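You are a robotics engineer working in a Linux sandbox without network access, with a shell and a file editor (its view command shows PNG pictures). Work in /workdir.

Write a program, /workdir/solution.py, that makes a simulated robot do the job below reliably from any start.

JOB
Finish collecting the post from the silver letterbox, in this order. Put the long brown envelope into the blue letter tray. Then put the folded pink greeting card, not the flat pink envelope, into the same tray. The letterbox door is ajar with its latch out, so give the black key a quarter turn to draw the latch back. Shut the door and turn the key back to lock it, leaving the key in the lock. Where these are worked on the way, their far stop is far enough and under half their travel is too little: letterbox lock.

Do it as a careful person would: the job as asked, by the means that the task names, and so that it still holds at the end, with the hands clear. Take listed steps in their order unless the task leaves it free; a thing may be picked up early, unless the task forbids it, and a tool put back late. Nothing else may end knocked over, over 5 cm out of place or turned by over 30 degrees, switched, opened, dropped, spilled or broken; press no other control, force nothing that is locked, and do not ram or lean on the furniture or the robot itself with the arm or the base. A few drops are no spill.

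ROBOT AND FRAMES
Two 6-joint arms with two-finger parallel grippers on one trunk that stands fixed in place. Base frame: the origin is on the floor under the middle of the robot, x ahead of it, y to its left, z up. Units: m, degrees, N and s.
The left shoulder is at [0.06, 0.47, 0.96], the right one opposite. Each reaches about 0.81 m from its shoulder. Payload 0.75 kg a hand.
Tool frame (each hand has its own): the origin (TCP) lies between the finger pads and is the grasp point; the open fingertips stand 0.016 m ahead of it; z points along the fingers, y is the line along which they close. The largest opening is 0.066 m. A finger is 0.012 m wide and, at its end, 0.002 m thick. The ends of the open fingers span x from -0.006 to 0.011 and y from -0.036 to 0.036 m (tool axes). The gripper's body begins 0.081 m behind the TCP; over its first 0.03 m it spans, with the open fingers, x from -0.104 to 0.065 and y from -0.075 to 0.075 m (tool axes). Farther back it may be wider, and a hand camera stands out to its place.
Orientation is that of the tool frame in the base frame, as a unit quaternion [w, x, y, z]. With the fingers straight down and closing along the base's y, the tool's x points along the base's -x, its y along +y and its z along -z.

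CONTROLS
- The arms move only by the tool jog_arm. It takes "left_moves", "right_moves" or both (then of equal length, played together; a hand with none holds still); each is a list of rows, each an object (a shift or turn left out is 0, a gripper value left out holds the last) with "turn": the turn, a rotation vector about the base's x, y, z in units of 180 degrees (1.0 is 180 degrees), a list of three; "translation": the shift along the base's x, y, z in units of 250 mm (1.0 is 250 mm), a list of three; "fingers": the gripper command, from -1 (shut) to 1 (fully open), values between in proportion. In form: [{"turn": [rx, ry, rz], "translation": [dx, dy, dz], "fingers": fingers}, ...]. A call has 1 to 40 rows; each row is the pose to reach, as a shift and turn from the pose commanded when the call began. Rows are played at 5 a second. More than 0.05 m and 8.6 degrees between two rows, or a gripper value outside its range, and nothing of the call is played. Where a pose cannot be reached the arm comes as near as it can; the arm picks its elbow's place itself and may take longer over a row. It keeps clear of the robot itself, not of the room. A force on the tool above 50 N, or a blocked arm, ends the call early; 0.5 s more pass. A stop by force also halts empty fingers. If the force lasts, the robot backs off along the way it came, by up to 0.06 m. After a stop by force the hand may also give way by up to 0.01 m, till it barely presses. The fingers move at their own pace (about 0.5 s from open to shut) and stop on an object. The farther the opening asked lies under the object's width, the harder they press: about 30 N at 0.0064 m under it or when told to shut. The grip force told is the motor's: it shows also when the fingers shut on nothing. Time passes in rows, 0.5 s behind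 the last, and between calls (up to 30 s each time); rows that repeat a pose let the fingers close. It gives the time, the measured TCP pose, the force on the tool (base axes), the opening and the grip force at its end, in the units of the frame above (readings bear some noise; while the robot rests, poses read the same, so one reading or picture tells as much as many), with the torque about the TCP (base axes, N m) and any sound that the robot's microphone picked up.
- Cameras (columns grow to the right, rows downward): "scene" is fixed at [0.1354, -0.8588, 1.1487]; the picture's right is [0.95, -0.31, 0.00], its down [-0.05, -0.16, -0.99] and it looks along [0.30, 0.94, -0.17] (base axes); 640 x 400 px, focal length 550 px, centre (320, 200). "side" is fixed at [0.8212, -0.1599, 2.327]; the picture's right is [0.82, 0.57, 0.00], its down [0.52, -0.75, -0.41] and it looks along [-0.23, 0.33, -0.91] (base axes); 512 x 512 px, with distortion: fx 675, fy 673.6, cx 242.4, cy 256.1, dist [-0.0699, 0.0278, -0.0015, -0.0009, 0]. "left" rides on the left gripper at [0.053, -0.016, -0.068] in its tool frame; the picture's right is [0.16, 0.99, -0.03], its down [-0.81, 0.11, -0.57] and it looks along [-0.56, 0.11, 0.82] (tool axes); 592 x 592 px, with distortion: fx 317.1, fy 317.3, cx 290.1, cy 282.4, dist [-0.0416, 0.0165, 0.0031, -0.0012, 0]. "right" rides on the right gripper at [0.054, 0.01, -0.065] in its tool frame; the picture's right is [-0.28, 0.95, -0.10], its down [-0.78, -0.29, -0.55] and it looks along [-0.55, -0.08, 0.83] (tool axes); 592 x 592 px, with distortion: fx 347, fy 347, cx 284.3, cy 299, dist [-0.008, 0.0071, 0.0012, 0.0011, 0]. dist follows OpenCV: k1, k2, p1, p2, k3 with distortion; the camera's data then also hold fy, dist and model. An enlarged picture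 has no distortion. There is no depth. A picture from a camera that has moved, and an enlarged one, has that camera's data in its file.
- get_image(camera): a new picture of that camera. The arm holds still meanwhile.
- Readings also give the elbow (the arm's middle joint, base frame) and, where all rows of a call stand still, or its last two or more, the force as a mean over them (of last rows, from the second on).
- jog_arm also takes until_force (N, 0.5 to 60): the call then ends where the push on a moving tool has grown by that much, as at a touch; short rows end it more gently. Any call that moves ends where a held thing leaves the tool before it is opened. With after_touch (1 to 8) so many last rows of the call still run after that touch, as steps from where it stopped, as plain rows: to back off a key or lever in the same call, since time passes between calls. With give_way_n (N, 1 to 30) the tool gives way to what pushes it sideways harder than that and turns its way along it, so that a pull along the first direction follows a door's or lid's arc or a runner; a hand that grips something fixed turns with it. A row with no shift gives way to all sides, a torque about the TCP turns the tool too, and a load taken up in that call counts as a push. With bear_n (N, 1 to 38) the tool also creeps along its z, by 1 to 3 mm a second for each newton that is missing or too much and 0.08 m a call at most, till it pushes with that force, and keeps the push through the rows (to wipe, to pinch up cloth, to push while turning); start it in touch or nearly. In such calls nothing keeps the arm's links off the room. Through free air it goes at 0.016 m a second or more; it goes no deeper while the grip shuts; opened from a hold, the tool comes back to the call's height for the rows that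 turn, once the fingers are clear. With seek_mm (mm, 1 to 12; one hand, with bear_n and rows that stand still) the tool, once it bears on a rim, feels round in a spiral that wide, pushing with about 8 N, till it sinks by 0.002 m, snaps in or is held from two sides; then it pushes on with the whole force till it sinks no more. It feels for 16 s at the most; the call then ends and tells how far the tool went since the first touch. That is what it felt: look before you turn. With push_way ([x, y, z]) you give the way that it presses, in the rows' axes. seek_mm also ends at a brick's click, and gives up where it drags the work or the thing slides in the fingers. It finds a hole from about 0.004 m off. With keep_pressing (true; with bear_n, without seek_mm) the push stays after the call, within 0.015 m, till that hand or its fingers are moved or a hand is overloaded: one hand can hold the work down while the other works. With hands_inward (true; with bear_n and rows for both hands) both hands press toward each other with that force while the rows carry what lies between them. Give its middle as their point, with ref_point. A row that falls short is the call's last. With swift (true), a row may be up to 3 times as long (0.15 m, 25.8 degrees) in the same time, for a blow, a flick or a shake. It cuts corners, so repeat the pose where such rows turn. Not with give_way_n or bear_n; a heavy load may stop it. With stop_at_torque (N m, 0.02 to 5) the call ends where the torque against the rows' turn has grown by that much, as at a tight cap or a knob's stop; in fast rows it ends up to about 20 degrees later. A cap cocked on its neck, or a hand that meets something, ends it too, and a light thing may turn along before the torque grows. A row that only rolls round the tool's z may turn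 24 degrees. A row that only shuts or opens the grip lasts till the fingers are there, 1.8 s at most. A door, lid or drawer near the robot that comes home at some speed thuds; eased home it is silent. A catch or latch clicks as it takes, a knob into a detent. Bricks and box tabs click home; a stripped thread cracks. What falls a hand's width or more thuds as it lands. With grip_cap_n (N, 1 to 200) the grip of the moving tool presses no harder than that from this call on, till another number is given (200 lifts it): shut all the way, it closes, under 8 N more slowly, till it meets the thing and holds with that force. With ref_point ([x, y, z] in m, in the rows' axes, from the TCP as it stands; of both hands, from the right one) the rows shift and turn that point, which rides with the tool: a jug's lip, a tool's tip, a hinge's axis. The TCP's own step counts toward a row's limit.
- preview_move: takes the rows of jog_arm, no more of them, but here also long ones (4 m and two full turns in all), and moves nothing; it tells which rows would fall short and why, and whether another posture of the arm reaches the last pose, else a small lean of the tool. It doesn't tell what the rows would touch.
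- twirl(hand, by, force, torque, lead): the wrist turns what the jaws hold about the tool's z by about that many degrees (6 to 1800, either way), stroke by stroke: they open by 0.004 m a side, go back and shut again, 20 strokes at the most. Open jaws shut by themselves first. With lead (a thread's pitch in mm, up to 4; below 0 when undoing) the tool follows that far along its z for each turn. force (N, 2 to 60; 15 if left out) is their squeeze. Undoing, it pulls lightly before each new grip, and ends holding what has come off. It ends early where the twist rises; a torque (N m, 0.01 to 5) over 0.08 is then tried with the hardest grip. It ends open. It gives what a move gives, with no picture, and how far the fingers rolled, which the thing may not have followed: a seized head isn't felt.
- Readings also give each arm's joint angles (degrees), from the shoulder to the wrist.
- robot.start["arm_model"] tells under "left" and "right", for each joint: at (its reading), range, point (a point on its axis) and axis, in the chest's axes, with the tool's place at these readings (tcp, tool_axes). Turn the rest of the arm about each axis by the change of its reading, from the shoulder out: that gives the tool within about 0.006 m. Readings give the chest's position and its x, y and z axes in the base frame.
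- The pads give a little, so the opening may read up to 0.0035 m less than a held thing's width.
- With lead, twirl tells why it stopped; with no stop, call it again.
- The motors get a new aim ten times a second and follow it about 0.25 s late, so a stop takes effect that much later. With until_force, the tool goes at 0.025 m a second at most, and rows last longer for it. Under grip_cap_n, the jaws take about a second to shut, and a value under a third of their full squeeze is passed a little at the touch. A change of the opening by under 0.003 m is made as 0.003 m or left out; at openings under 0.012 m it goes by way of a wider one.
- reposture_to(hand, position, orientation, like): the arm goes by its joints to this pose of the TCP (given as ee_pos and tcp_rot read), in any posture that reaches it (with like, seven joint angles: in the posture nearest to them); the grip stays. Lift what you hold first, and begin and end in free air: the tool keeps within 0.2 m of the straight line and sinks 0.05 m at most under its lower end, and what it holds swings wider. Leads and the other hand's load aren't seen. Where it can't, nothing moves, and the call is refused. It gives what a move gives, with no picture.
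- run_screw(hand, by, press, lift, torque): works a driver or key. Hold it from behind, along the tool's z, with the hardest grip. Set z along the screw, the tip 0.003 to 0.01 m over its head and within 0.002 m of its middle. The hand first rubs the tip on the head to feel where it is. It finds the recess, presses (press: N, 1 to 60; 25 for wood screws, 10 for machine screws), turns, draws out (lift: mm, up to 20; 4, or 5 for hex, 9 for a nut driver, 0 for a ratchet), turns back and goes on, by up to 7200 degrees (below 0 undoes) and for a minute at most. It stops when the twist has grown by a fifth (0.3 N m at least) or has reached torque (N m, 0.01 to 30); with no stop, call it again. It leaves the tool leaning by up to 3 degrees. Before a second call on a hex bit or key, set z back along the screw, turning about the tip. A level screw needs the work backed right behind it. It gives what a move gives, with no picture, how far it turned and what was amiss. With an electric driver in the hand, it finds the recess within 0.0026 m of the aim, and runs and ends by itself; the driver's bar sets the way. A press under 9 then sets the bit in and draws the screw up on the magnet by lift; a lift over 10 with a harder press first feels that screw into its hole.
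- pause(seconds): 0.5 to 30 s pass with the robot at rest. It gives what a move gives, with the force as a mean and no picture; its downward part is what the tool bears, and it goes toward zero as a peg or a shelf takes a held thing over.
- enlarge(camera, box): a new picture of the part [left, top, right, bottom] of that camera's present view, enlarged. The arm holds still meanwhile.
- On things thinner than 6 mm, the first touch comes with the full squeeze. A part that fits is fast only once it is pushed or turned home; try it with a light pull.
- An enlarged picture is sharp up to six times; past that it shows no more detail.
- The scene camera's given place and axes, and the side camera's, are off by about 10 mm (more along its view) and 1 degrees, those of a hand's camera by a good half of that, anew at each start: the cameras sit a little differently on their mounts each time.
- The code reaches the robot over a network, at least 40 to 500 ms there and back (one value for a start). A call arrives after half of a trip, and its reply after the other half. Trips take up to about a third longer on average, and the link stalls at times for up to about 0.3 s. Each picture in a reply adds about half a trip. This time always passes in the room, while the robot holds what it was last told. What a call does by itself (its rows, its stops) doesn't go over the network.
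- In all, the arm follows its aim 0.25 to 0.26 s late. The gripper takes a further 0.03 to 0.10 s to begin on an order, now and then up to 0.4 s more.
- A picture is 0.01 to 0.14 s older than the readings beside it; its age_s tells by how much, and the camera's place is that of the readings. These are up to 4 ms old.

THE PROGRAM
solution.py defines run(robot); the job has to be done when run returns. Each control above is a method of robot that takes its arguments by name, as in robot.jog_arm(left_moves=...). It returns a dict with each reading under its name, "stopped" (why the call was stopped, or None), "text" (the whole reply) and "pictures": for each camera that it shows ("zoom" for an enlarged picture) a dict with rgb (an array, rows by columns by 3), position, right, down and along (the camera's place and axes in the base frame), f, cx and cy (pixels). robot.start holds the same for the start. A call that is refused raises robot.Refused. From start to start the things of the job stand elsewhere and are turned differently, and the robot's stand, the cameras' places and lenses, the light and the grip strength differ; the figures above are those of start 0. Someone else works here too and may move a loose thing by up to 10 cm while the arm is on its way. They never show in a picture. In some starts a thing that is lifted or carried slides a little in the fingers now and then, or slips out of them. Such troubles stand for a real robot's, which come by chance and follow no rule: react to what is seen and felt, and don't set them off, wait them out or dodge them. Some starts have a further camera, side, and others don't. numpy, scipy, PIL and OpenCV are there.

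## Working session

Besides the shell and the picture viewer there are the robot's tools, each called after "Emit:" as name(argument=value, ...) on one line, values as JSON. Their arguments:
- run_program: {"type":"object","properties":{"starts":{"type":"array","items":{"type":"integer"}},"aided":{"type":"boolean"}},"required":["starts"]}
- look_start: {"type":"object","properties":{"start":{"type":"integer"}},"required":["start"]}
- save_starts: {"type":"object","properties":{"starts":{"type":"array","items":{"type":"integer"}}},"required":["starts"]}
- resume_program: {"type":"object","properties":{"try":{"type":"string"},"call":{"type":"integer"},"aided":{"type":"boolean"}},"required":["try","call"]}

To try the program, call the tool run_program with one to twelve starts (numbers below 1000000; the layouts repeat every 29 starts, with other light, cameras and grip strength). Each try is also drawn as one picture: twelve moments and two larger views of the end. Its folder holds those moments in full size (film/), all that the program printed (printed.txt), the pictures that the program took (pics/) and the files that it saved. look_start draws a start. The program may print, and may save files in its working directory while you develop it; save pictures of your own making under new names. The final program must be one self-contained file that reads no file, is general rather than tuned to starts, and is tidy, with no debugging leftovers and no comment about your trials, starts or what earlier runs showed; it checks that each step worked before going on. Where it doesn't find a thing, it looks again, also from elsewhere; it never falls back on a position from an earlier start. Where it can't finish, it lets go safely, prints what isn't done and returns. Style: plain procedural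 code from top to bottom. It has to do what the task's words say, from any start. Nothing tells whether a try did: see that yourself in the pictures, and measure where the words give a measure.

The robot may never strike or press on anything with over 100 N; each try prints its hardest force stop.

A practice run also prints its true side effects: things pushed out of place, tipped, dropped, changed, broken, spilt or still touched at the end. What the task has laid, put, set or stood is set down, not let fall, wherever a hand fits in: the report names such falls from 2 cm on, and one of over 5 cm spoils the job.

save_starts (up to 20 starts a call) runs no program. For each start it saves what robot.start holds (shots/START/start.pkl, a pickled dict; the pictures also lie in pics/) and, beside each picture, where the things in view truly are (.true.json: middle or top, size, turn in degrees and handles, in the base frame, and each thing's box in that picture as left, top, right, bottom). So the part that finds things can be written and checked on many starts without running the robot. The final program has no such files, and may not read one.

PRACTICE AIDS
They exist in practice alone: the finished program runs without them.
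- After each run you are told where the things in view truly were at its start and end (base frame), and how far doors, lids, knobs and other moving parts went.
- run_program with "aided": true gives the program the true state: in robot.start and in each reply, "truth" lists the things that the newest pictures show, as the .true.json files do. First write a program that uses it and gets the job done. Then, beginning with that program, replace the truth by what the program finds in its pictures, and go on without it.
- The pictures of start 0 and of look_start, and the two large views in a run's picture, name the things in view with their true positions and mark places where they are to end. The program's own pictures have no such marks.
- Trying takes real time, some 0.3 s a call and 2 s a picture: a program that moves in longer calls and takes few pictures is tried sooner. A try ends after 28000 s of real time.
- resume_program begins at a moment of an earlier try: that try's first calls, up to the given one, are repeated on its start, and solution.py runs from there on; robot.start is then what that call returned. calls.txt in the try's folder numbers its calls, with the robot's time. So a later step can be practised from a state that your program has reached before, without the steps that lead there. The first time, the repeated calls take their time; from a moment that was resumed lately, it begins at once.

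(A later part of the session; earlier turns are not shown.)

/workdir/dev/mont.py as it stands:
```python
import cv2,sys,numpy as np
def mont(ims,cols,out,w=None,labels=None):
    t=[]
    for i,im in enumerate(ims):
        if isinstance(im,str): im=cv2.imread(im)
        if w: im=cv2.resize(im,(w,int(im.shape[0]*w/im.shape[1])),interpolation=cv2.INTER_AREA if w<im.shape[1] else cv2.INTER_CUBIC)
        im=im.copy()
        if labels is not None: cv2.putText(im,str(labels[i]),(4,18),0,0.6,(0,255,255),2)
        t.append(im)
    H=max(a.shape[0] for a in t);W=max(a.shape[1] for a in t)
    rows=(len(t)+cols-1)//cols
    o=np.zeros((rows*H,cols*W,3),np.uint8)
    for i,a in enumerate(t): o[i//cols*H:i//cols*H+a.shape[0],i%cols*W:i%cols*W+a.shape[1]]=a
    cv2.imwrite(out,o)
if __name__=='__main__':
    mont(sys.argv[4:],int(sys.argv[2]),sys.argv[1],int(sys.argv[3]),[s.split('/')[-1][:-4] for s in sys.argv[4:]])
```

View /workdir/tmp/scene0.png

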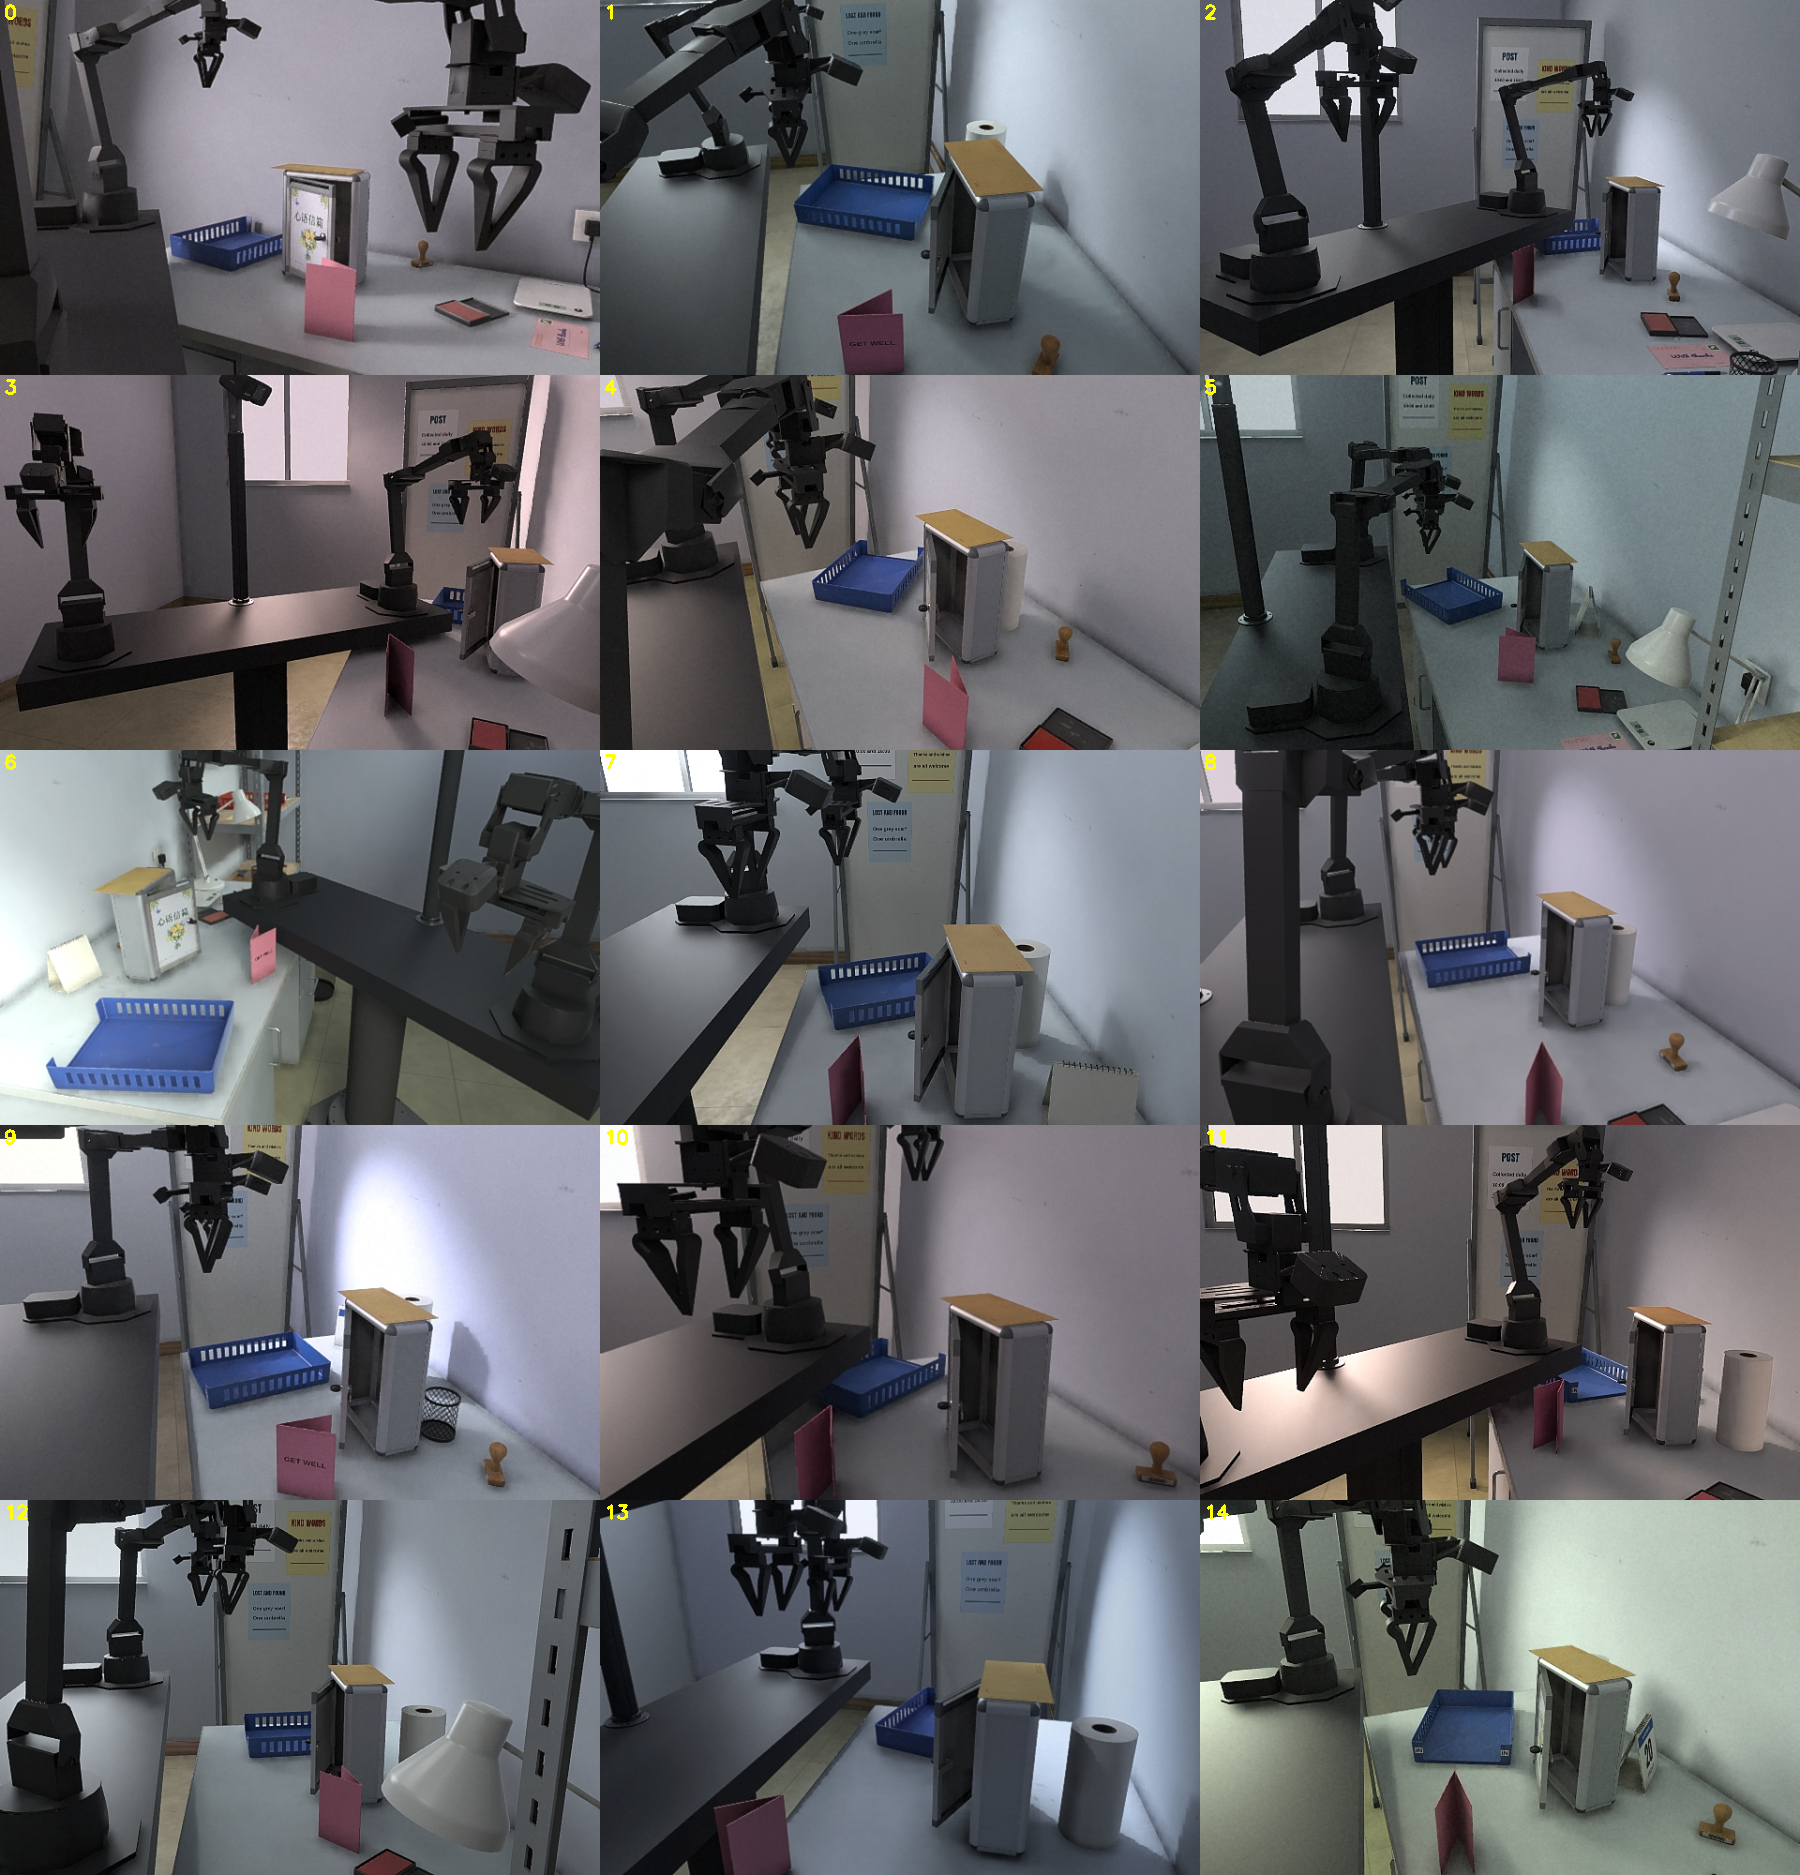

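View /workdir/tmp/scene1.png

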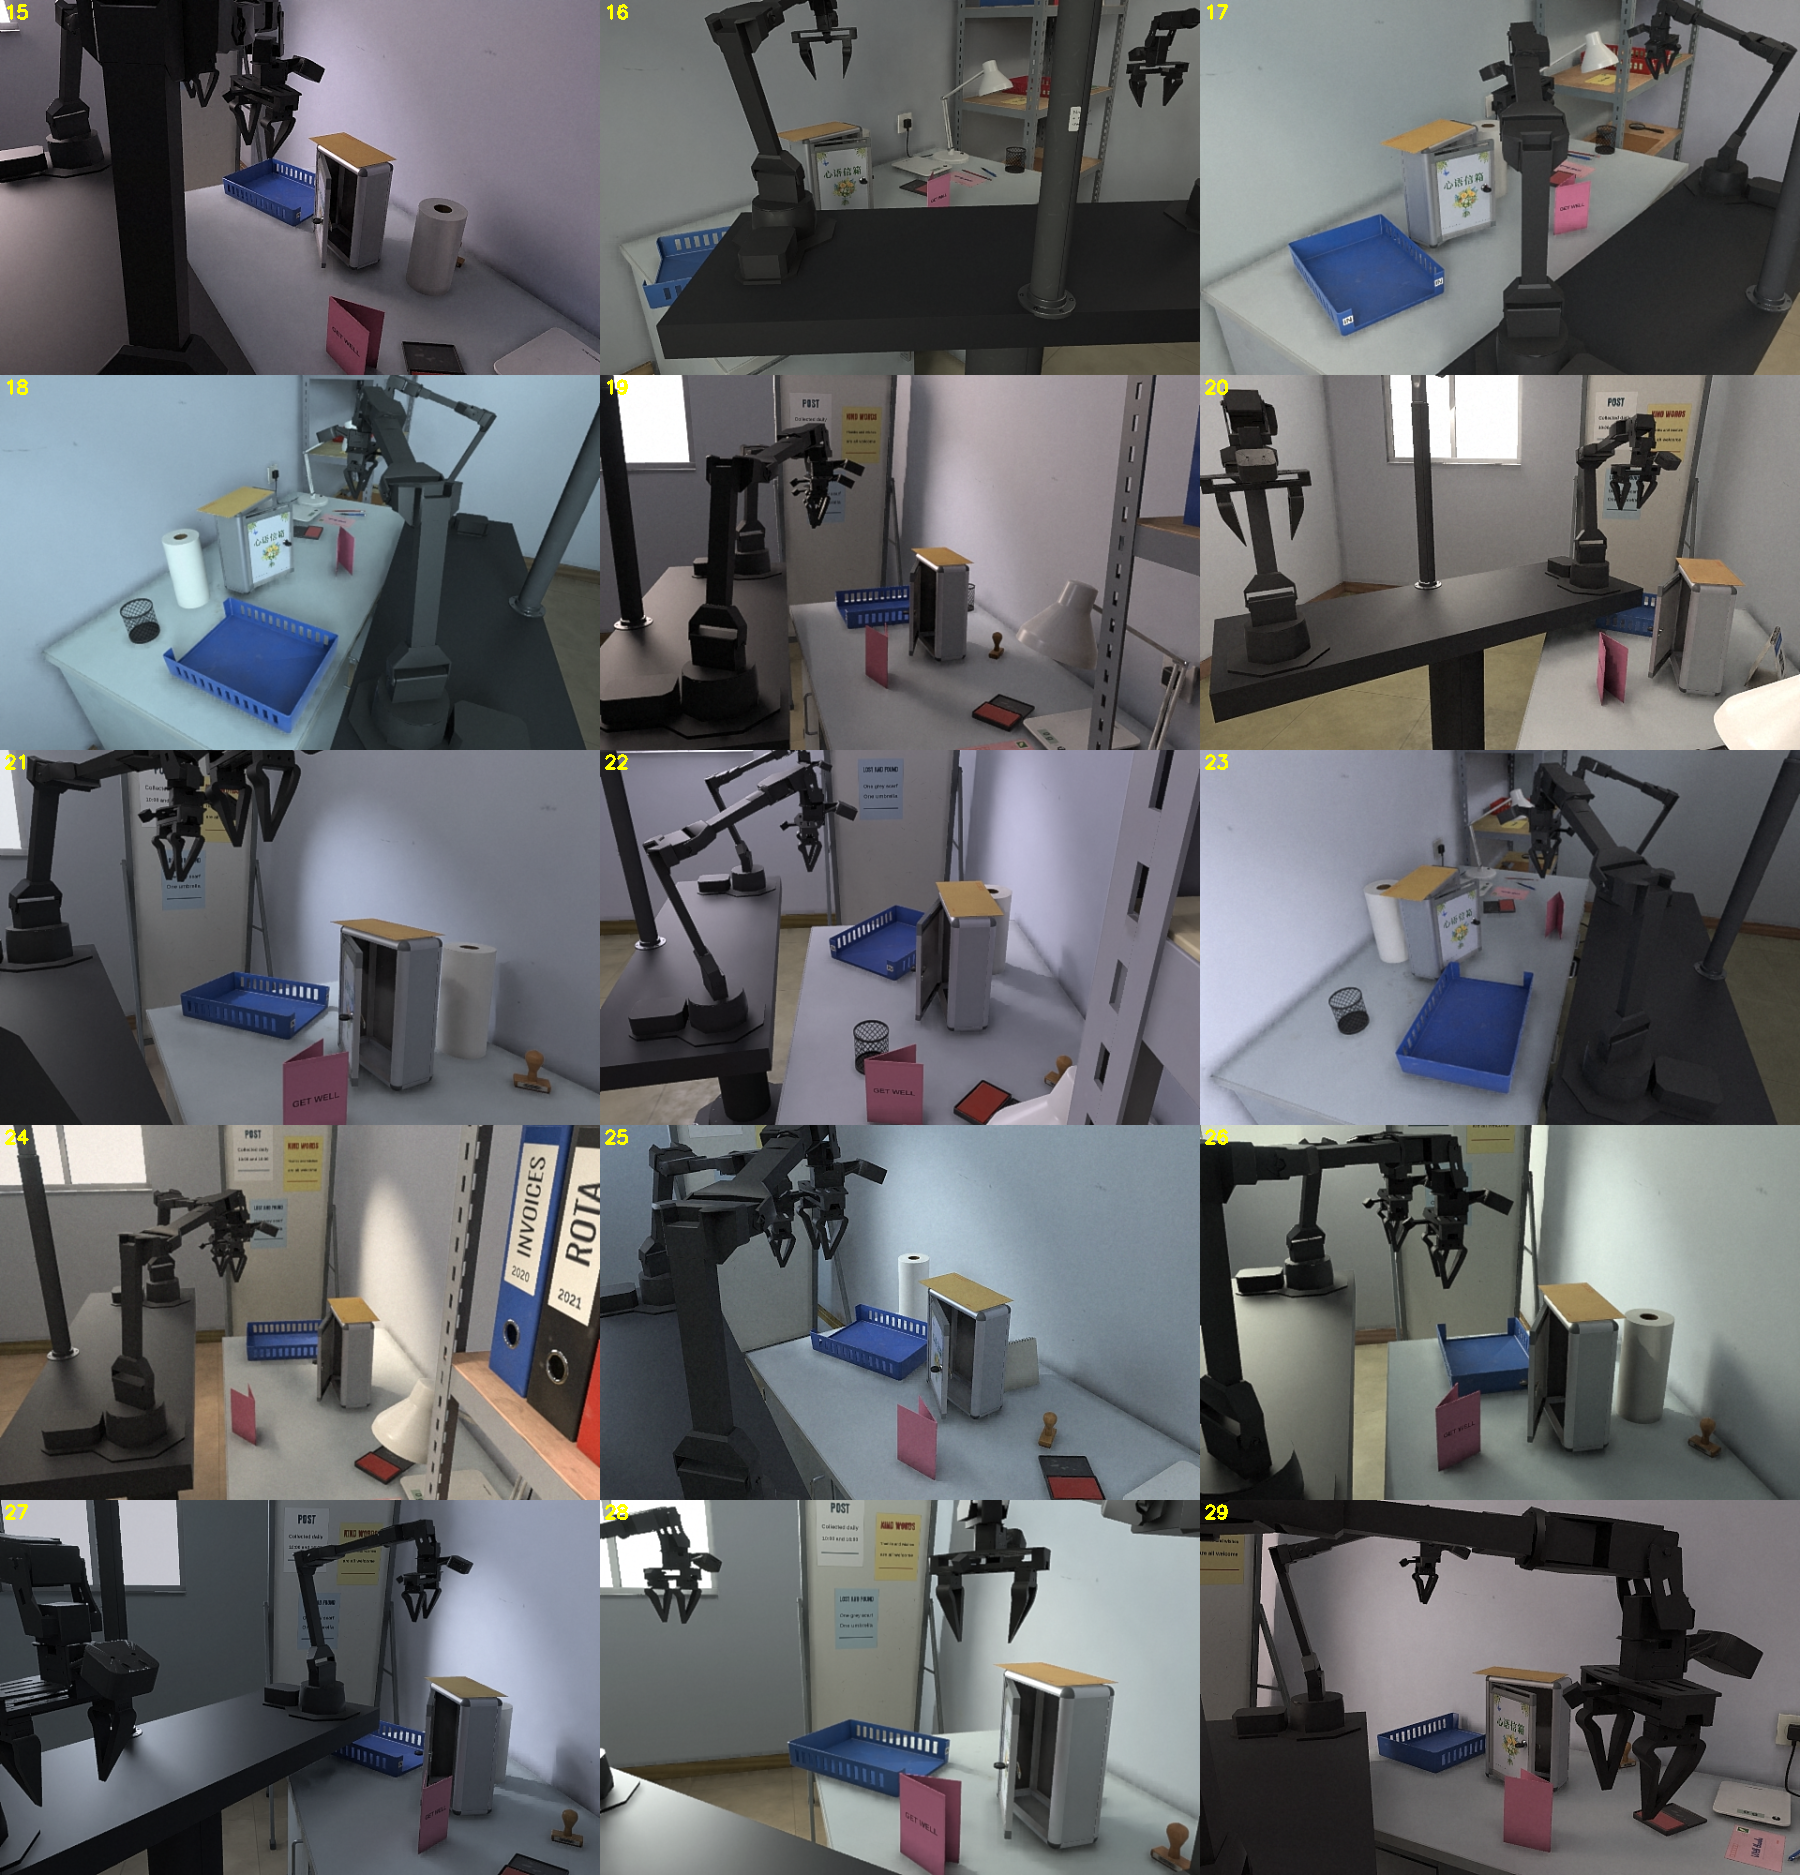

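```bash
cd /workdir && cat > dev/tab.py <<'E'
import json,pickle,numpy as np
for i in range(40):
    T={t['name']:t for t in json.load(open(f'shots/{i}/pics/000_scene.true.json'))['things']}
    d=pickle.load(open(f'shots/{i}/start.pkl','rb'))
    e=T['brown envelope'];t=T['in tray'];c=T['greeting card'];D=T['letterbox door'];L=T['letterbox lock'];k=T['black key']
    ax=np.degrees(np.arctan2(L['axis'][1],L['axis'][0]))
    f=lambda v:'('+' '.join('%d'%round(x*1000) for x in v)+')'
    print(i,'env',f(e['centre']),f(e['size'][:2]),int(e['yaw']),'tray',f(t['centre'][:2]),f(t['size']),int(t['yaw']),'z',t['foot_top_z'][0],'card',f(c['centre'][:2]),f(c['size']),int(c['yaw']),'hinge',f(D['pivot']),int(D['now']),'key',f(D['handles'][0]),'ax%d'%ax,'shut%d'%(ax+D['now']),L['now'],'L',f(d['left_ee_pos']),'R',f(d['right_ee_pos']),[n for n in T if n not in ('brown envelope','in tray','greeting card','letterbox door','letterbox lock','black key')] or '', 'side' in d['pictures'])
E
python3 dev/tab.py
```

```text
0 env (563 387 968) (221 115) -44 tray (408 649) (245 331 62) 127 z 0.687 card (487 51) (101 54 142) 110 hinge (488 387 704) 25 key (521 251 824) ax20 shut45 0.0 L (278 313 1177) R (396 -469 1036)  True
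1 env (663 -139 1042) (238 124) -96 tray (472 233) (263 356 67) 60 z 0.74 card (385 -301) (109 58 153) -12 hinge (612 -76 758) 25 key (520 -195 887) ax-30 shut-5 0.0 L (300 470 1158) R (296 -195 1149) ['letterbox'] True
2 env (435 487 975) (221 115) -48 tray (148 662) (245 332 63) 143 z 0.693 card (309 54) (101 54 142) -91 hinge (359 493 711) 25 key (382 354 831) ax16 shut41 0.0 L (316 470 1126) R (300 -470 1158) ['letterbox'] True
3 env (361 642 1054) (238 124) -41 tray (80 860) (264 357 67) 129 z 0.751 card (459 184) (109 58 153) -38 hinge (281 637 770) 25 key (326 492 899) ax24 shut49 0.0 L (350 480 1162) R (301 -470 1158) ['letterbox'] True
4 env (651 73 984) (223 116) -88 tray (555 415) (248 335 63) 137 z 0.7 card (470 -213) (102 54 144) 74 hinge (596 126 717) 25 key (524 4 838) ax-23 shut1 0.0 L (302 186 1121) R (279 -80 1090)  True
5 env (660 51 965) (221 115) -87 tray (394 347) (245 332 62) -154 z 0.684 card (488 -205) (101 54 142) 130 hinge (605 103 701) 25 key (537 -19 821) ax-22 shut2 0.0 L (269 108 1072) R (261 -126 1072)  True
6 env (506 -494 988) (224 117) -141 tray (652 -117) (249 337 63) 48 z 0.702 card (263 -233) (103 55 144) -168 hinge (515 -418 720) 25 key (373 -436 842) ax-75 shut-50 0.0 L (396 471 1112) R (346 -387 1116) ['letterbox'] True
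7 env (617 94 929) (212 110) -85 tray (424 383) (235 318 60) -68 z 0.66 card (399 -38) (97 52 136) -110 hinge (562 142 676) 25 key (502 22 792) ax-19 shut5 0.0 L (355 222 1062) R (284 -58 1076) ['letterbox'] True
8 env (627 26 953) (215 112) -89 tray (432 325) (239 323 61) 92 z 0.679 card (384 -348) (99 52 138) -126 hinge (575 79 696) 25 key (504 -38 813) ax-24 shut0 0.0 L (325 141 1060) R (271 -103 1096) ['letterbox'] True
9 env (626 30 943) (214 112) -90 tray (419 305) (237 321 60) -82 z 0.671 card (412 -146) (98 52 138) -32 hinge (575 84 687) 25 key (503 -32 804) ax-24 shut0 0.0 L (316 160 1050) R (273 -97 1083) ['letterbox'] True
10 env (483 452 940) (212 111) -50 tray (161 649) (235 318 60) 159 z 0.67 card (267 201) (97 52 136) -93 hinge (410 460 686) 25 key (430 327 802) ax15 shut40 0.0 L (346 469 1171) R (290 5 1045) ['letterbox'] True
11 env (451 504 971) (220 115) -46 tray (126 671) (244 331 62) 59 z 0.691 card (302 224) (101 54 142) -99 hinge (375 507 708) 25 key (404 370 828) ax18 shut43 0.0 L (264 399 1191) R (395 -470 1036) ['letterbox'] True
12 env (620 7 933) (212 111) -96 tray (550 315) (235 318 60) -94 z 0.663 card (499 -248) (97 52 136) 95 hinge (576 65 680) 25 key (493 -41 795) ax-30 shut-5 0.0 L (270 108 1104) R (312 -169 1110)  True
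13 env (636 47 986) (224 117) -89 tray (453 402) (249 336 63) 167 z 0.7 card (251 -246) (103 55 144) -144 hinge (582 101 718) 25 key (508 -21 840) ax-24 shut0 0.0 L (267 114 1093) R (262 -124 1136)  True
14 env (622 107 967) (222 116) -85 tray (454 379) (246 333 63) -21 z 0.684 card (312 -49) (102 54 143) -119 hinge (565 157 702) 25 key (501 32 822) ax-19 shut5 0.0 L (304 183 1074) R (275 -91 1073) ['letterbox'] True
15 env (622 -25 935) (214 112) -94 tray (609 285) (238 322 61) 17 z 0.662 card (394 -350) (98 52 138) -87 hinge (575 32 678) 25 key (495 -78 795) ax-29 shut-4 0.0 L (284 59 1087) R (321 -150 1041) ['letterbox'] True
16 env (462 457 961) (220 115) -47 tray (180 657) (244 330 62) -161 z 0.68 card (444 122) (101 54 142) -46 hinge (386 462 697) 25 key (412 324 817) ax18 shut43 0.0 L (312 393 1140) R (396 -469 1036) ['letterbox'] True
17 env (650 167 1058) (241 126) -85 tray (621 439) (268 362 68) -103 z 0.75 card (349 -98) (111 59 155) -117 hinge (588 220 769) 25 key (519 83 900) ax-19 shut5 0.0 L (276 223 1165) R (300 -470 1158)  True
18 env (653 58 1048) (239 125) -95 tray (438 385) (265 358 68) 84 z 0.744 card (347 -135) (109 58 154) 101 hinge (602 120 762) 25 key (510 -1 892) ax-30 shut-5 0.0 L (262 126 1155) R (300 -470 1158)  True
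19 env (631 71 963) (221 115) -86 tray (522 376) (245 331 62) -86 z 0.682 card (409 -135) (101 54 142) 83 hinge (574 122 699) 25 key (509 -2 819) ax-20 shut4 0.0 L (265 119 1070) R (266 -116 1117)  True
20 env (455 500 986) (224 117) -43 tray (181 651) (248 336 63) -55 z 0.701 card (427 215) (103 55 144) -37 hinge (379 499 718) 25 key (414 361 840) ax21 shut46 0.0 L (308 366 1147) R (300 -471 1158) ['letterbox'] True
21 env (637 -42 940) (212 110) -94 tray (528 304) (235 318 60) 33 z 0.671 card (390 -176) (97 52 136) -9 hinge (591 14 687) 25 key (511 -94 802) ax-29 shut-4 0.0 L (282 69 1046) R (298 -190 1105)  True
22 env (684 -396 1074) (242 127) -96 tray (562 -38) (269 364 69) -47 z 0.765 card (424 -786) (111 59 156) -17 hinge (632 -332 784) 25 key (537 -453 916) ax-31 shut-6 0.0 L (301 470 1180) R (302 -366 1182)  True
23 env (667 157 1080) (247 129) -89 tray (421 373) (274 370 70) 6 z 0.766 card (302 -190) (113 60 159) 77 hinge (607 215 785) 25 key (527 80 919) ax-23 shut1 0.0 L (284 213 1188) R (300 -470 1157)  True
24 env (664 -78 950) (216 113) -92 tray (525 284) (239 324 61) 85 z 0.675 card (304 -286) (99 53 139) 95 hinge (614 -22 692) 25 key (538 -136 809) ax-26 shut-1 0.0 L (278 83 1056) R (308 -175 1113)  True
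25 env (670 -81 939) (214 112) -85 tray (582 216) (238 322 61) -152 z 0.666 card (446 -282) (98 52 138) 81 hinge (614 -32 683) 25 key (553 -154 800) ax-19 shut5 0.0 L (283 62 1045) R (301 -187 1134)  True
26 env (636 -134 948) (217 113) -93 tray (516 169) (241 326 61) 178 z 0.671 card (369 -207) (99 53 140) 25 hinge (587 -77 688) 25 key (507 -190 806) ax-28 shut-3 0.0 L (287 45 1053) R (351 -227 1054) ['letterbox'] TrueTraceback (most recent call last):
  File "/workdir/dev/tab.py", line 5, in <module>
    e=T['brown envelope'];t=T['in tray'];c=T['greeting card'];D=T['letterbox door'];L=T['letterbox lock'];k=T['black key']
                                                                                      ~^^^^^^^^^^^^^^^^^^
KeyError: 'letterbox lock'
```

```bash
cd /workdir && python3 -c "
import sys; sys.path.insert(0,'dev')
from mont import mont
r=range(0,20)
mont([f'shots/{i}/pics/000_side.png' for i in r],5,f'tmp/side0.png',380,list(r))
import pickle
for i in range(0,40,3):
    d=pickle.load(open(f'shots/{i}/start.pkl','rb'))
    print(i,d['chest position'],d['arm_model']['left']['point'][1],[(c,p['rgb'].shape[:2],p['f']) for c,p in d['pictures'].items()],d['pictures']['side']['position'])
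"
```

```text
0 [0.0001, -0.0, 0.9601] [0.06, 0.47, 0.0] [('scene', (400, 640), 549.5), ('right', (592, 592), 347.0), ('left', (592, 592), 317.1), ('side', (512, 512), 675.0)] [ 0.8212 -0.1599  2.327 ]
3 [0.0, -0.0001, 0.96] [0.06, 0.47, 0.0] [('scene', (400, 640), 446.4), ('right', (592, 592), 312.5), ('left', (592, 592), 366.6), ('side', (512, 512), 338.4)] [0.0175 0.2011 2.2702]
6 [-0.0001, -0.0, 0.9601] [0.06, 0.47, 0.0] [('scene', (400, 640), 466.3), ('right', (592, 592), 343.4), ('left', (592, 592), 375.0), ('side', (512, 512), 668.3)] [0.4312 0.0465 2.3254]
9 [-0.0001, -0.0001, 0.96] [0.06, 0.47, 0.0] [('scene', (400, 640), 438.6), ('right', (592, 592), 367.8), ('left', (592, 592), 308.0), ('side', (512, 512), 668.3)] [ 0.6083 -0.0139  2.128 ]
12 [-0.0001, 0.0002, 0.9599] [0.06, 0.47, 0.0] [('scene', (400, 640), 549.5), ('right', (592, 592), 331.1), ('left', (592, 592), 383.0), ('side', (512, 512), 668.3)] [ 0.4882 -0.2359  2.1245]
15 [-0.0001, 0.0, 0.96] [0.06, 0.47, 0.0] [('scene', (400, 640), 409.5), ('right', (592, 592), 363.0), ('left', (592, 592), 344.8), ('side', (512, 512), 524.9)] [ 0.5931 -0.0467  1.8688]
18 [-0.0001, -0.0001, 0.96] [0.06, 0.47, 0.0] [('scene', (400, 640), 354.6), ('right', (592, 592), 381.7), ('left', (592, 592), 373.6), ('side', (512, 512), 668.3)] [ 0.4549 -0.3395  1.9965]
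21 [0.0001, -0.0, 0.9601] [0.06, 0.47, 0.0] [('scene', (400, 640), 432.9), ('right', (592, 592), 331.9), ('left', (592, 592), 352.7), ('side', (512, 512), 668.3)] [0.6275 0.1511 2.1693]
24 [-0.0001, -0.0001, 0.96] [0.06, 0.47, 0.0] [('scene', (400, 640), 549.5), ('right', (592, 592), 329.1), ('left', (592, 592), 393.9), ('side', (512, 512), 557.8)] [ 0.6588 -0.0391  1.8311]
27 [0.0, 0.0001, 0.9601] [0.06, 0.47, 0.0] [('scene', (400, 640), 549.5), ('right', (592, 592), 310.5), ('left', (592, 592), 371.1), ('side', (512, 512), 650.0)] [0.3815 0.3427 2.0927]
30 [0.0, -0.0, 0.96] [0.06, 0.47, 0.0] [('scene', (400, 640), 549.5), ('right', (592, 592), 360.4), ('left', (592, 592), 385.5), ('side', (512, 512), 499.8)] [ 0.6402 -0.1434  1.9279]
33 [-0.0001, -0.0, 0.9601] [0.06, 0.47, 0.0] [('scene', (400, 640), 432.8), ('right', (592, 592), 332.6), ('left', (592, 592), 359.1), ('side', (512, 512), 648.7)] [ 0.5321 -0.1742  2.2368]
36 [0.0001, 0.0001, 0.96] [0.06, 0.47, 0.0] [('scene', (400, 640), 549.5), ('right', (592, 592), 359.8), ('left', (592, 592), 405.9), ('side', (512, 512), 661.7)] [ 0.6028 -0.0109  2.0977]
39 [-0.0, -0.0001, 0.9601] [0.06, 0.47, 0.0] [('scene', (400, 640), 549.5), ('right', (592, 592), 334.7), ('left', (592, 592), 308.4), ('side', (512, 512), 648.7)] [0.5707 0.1706 2.0503]
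```

View /workdir/tmp/side0.png

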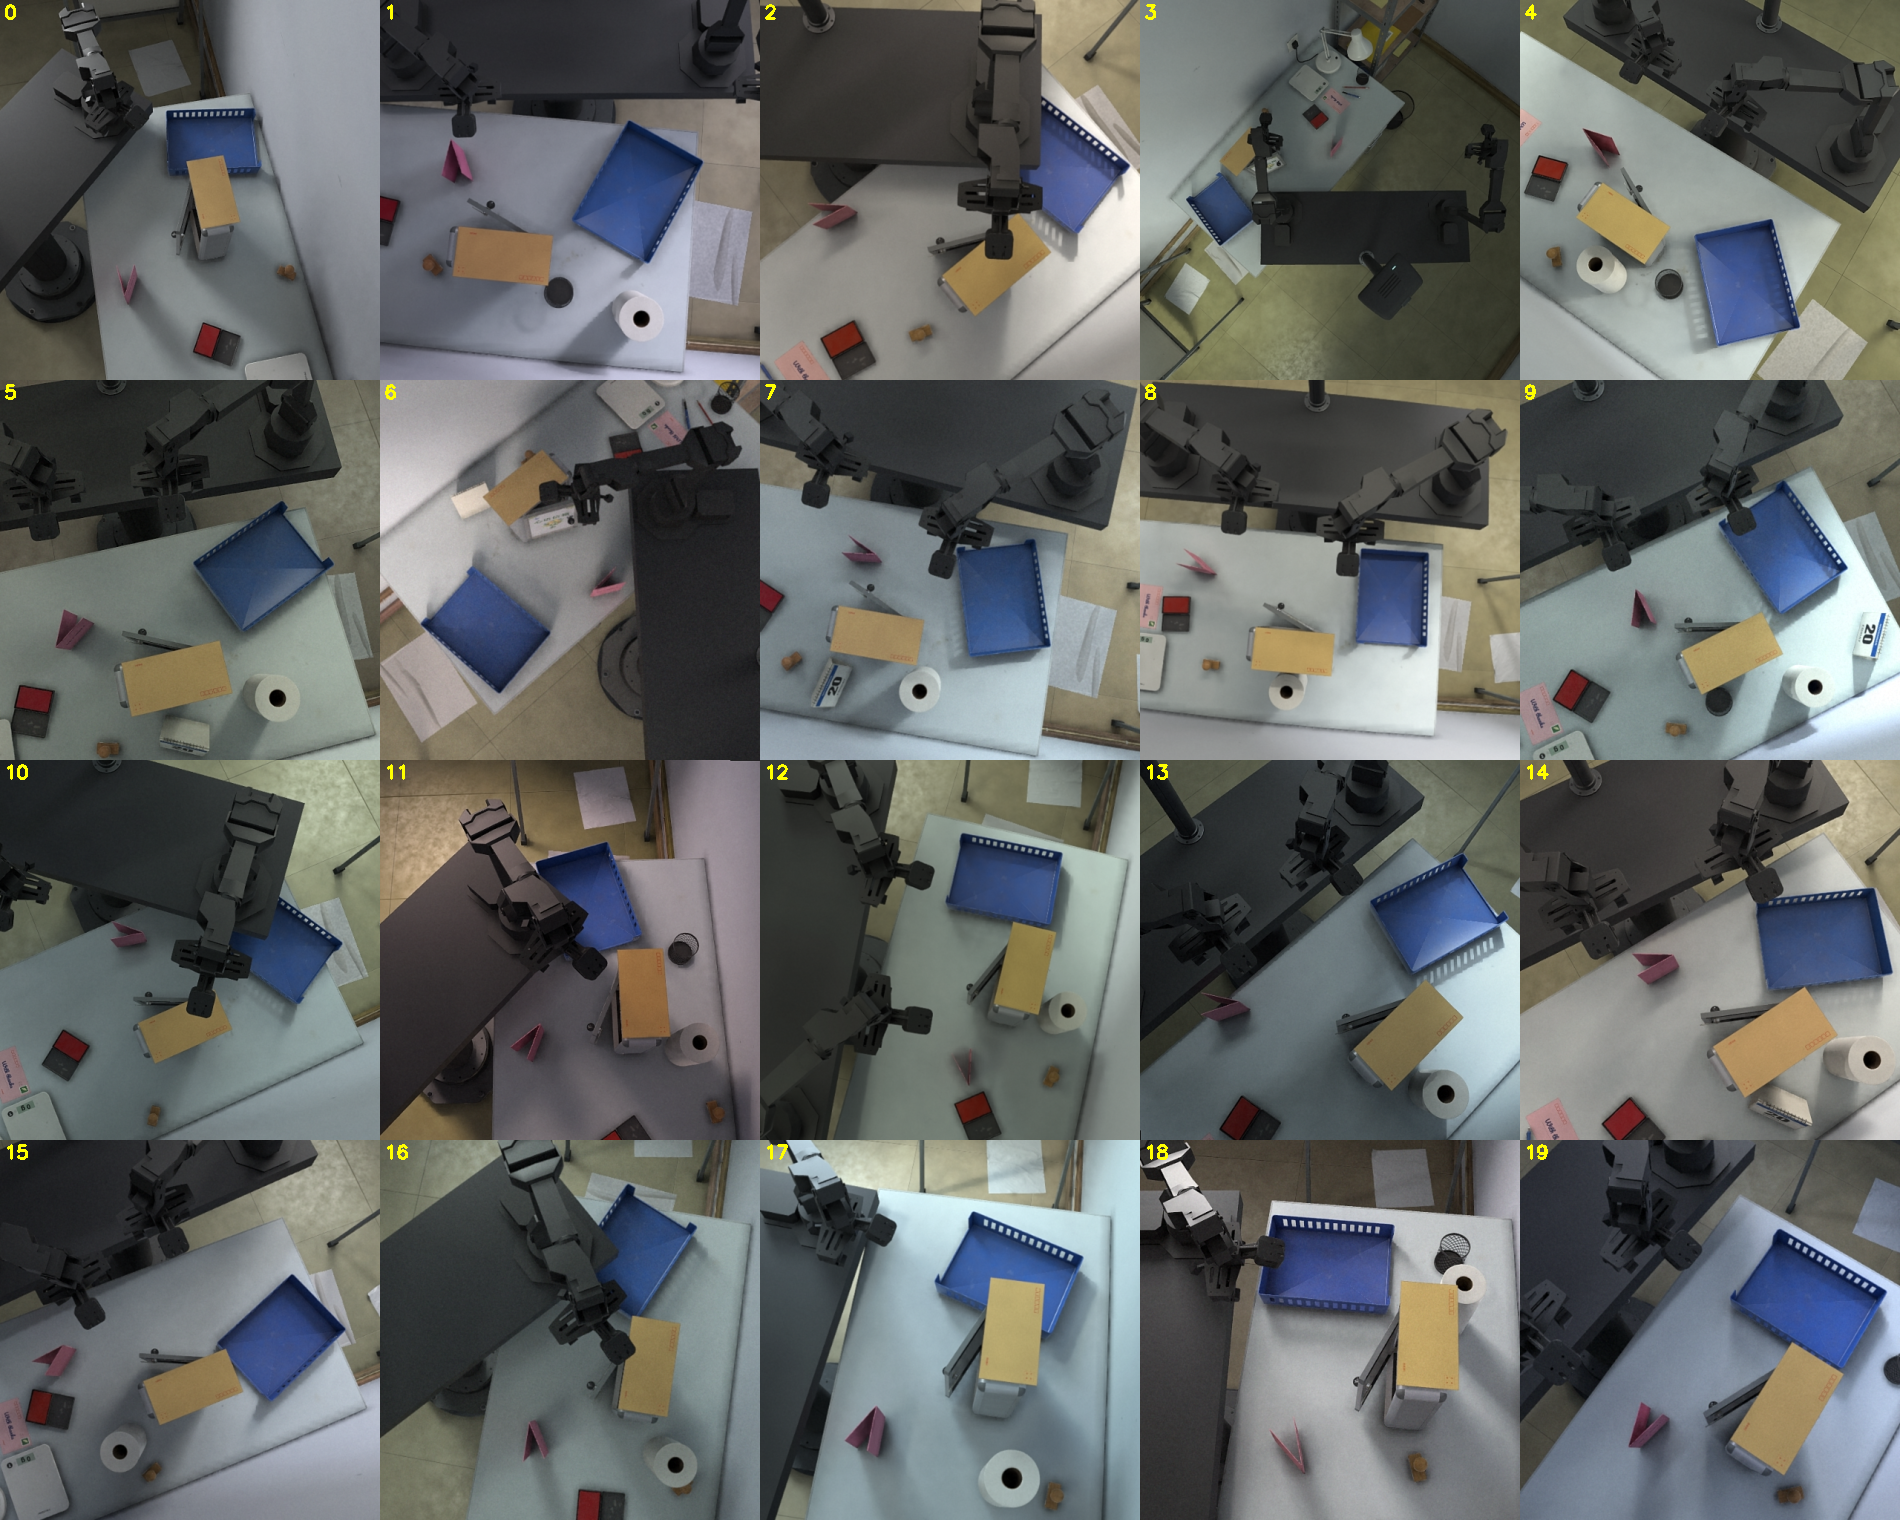

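```bash
cd /workdir && cat > dev/tab.py <<'E'
import json,pickle,numpy as np,sys
def truth(i):
    T={}
    for c in ('scene','left','right','side'):
        try:
            for t in json.load(open(f'/workdir/shots/{i}/pics/000_{c}.true.json'))['things']: T[t['name']]=t
        except FileNotFoundError: pass
    return T
if __name__=='__main__':
  for i in map(int,sys.argv[1:]):
    T=truth(i)
    d=pickle.load(open(f'shots/{i}/start.pkl','rb'))
    e=T['brown envelope'];t=T['in tray'];c=T['greeting card'];D=T['letterbox door']
    f=lambda v:'('+' '.join('%d'%round(x*1000) for x in v)+')'
    print(i,'env',f(e['centre']),f(e['size'][:2]),int(e['yaw']),'tray',f(t['centre'][:2]),f(t['size']),int(t['yaw']),'z',t['foot_top_z'][0],'card',f(c['centre'][:2]),f(c['size']),int(c['yaw']),'hinge',f(D['pivot']),int(D['now']),'key',f(D['handles'][0]), 'side' in d['pictures'])
E
python3 dev/tab.py 27 28 29 30 31 32 33 34 35; python3 -c "
import sys; sys.path.insert(0,'dev')
from tab import truth
for i in (1,2,7,8): print(truth(i)['letterbox'])
"; python3 -c "
import sys; sys.path.insert(0,'dev')
from mont import mont
r=[4,5,7,8,9,12]
mont([f'shots/{i}/pics/000_left.png' for i in r],3,f'tmp/a.png',592,list(r))
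"
```

```text
27 env (448 499 957) (218 114) -46 tray (153 638) (242 327 62) 79 z 0.679 card (493 233) (100 53 140) 78 hinge (373 503 696) 25 key (401 367 815) True
28 env (621 -247 1051) (240 125) -135 tray (657 212) (267 361 68) -4 z 0.745 card (336 -130) (110 59 155) -110 hinge (621 -166 763) 25 key (472 -200 894) True
29 env (563 387 968) (221 115) -44 tray (408 649) (245 331 62) 127 z 0.687 card (487 51) (101 54 142) 110 hinge (488 387 704) 25 key (521 251 824) True
30 env (663 -139 1042) (238 124) -96 tray (472 233) (263 356 67) 60 z 0.74 card (384 -303) (109 58 153) -13 hinge (612 -76 758) 25 key (520 -195 887) True
31 env (435 487 975) (221 115) -48 tray (148 662) (245 332 63) 143 z 0.693 card (308 54) (101 54 142) -91 hinge (359 493 711) 25 key (382 354 831) True
32 env (361 642 1054) (238 124) -41 tray (80 860) (264 357 67) 129 z 0.751 card (458 184) (109 58 153) -38 hinge (281 637 770) 25 key (326 492 899) True
33 env (651 73 984) (223 116) -88 tray (555 415) (248 335 63) 137 z 0.7 card (470 -213) (102 54 144) 74 hinge (596 127 717) 25 key (524 4 838) True
34 env (660 51 965) (221 115) -87 tray (394 347) (245 332 62) -154 z 0.684 card (489 -205) (101 54 142) 129 hinge (605 103 701) 25 key (537 -19 821) True
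35 env (506 -494 988) (224 117) -141 tray (652 -117) (249 337 63) 48 z 0.702 card (263 -233) (103 55 144) -168 hinge (515 -418 720) 25 key (373 -436 842) True
{'name': 'letterbox', 'centre': [0.649, -0.169, 0.891], 'size': [0.222, 0.103, 0.302], 'yaw': -96.0, 'tilt': 0, 'foot_top_z': [0.74, 1.042], 'box': [89, 305, 106, 361]}
{'name': 'letterbox', 'centre': [0.446, 0.459, 0.834], 'size': [0.207, 0.096, 0.281], 'yaw': -48.0, 'tilt': 0, 'foot_top_z': [0.693, 0.975], 'box': [239, 371, 281, 421]}
{'name': 'letterbox', 'centre': [0.611, 0.068, 0.795], 'size': [0.198, 0.092, 0.269], 'yaw': -85.0, 'tilt': 0, 'foot_top_z': [0.66, 0.929], 'box': [88, 304, 106, 354]}
{'name': 'letterbox', 'centre': [0.618, -0.001, 0.816], 'size': [0.201, 0.094, 0.274], 'yaw': -89.0, 'tilt': 0, 'foot_top_z': [0.679, 0.953], 'box': [142, 331, 245, 380]}
```

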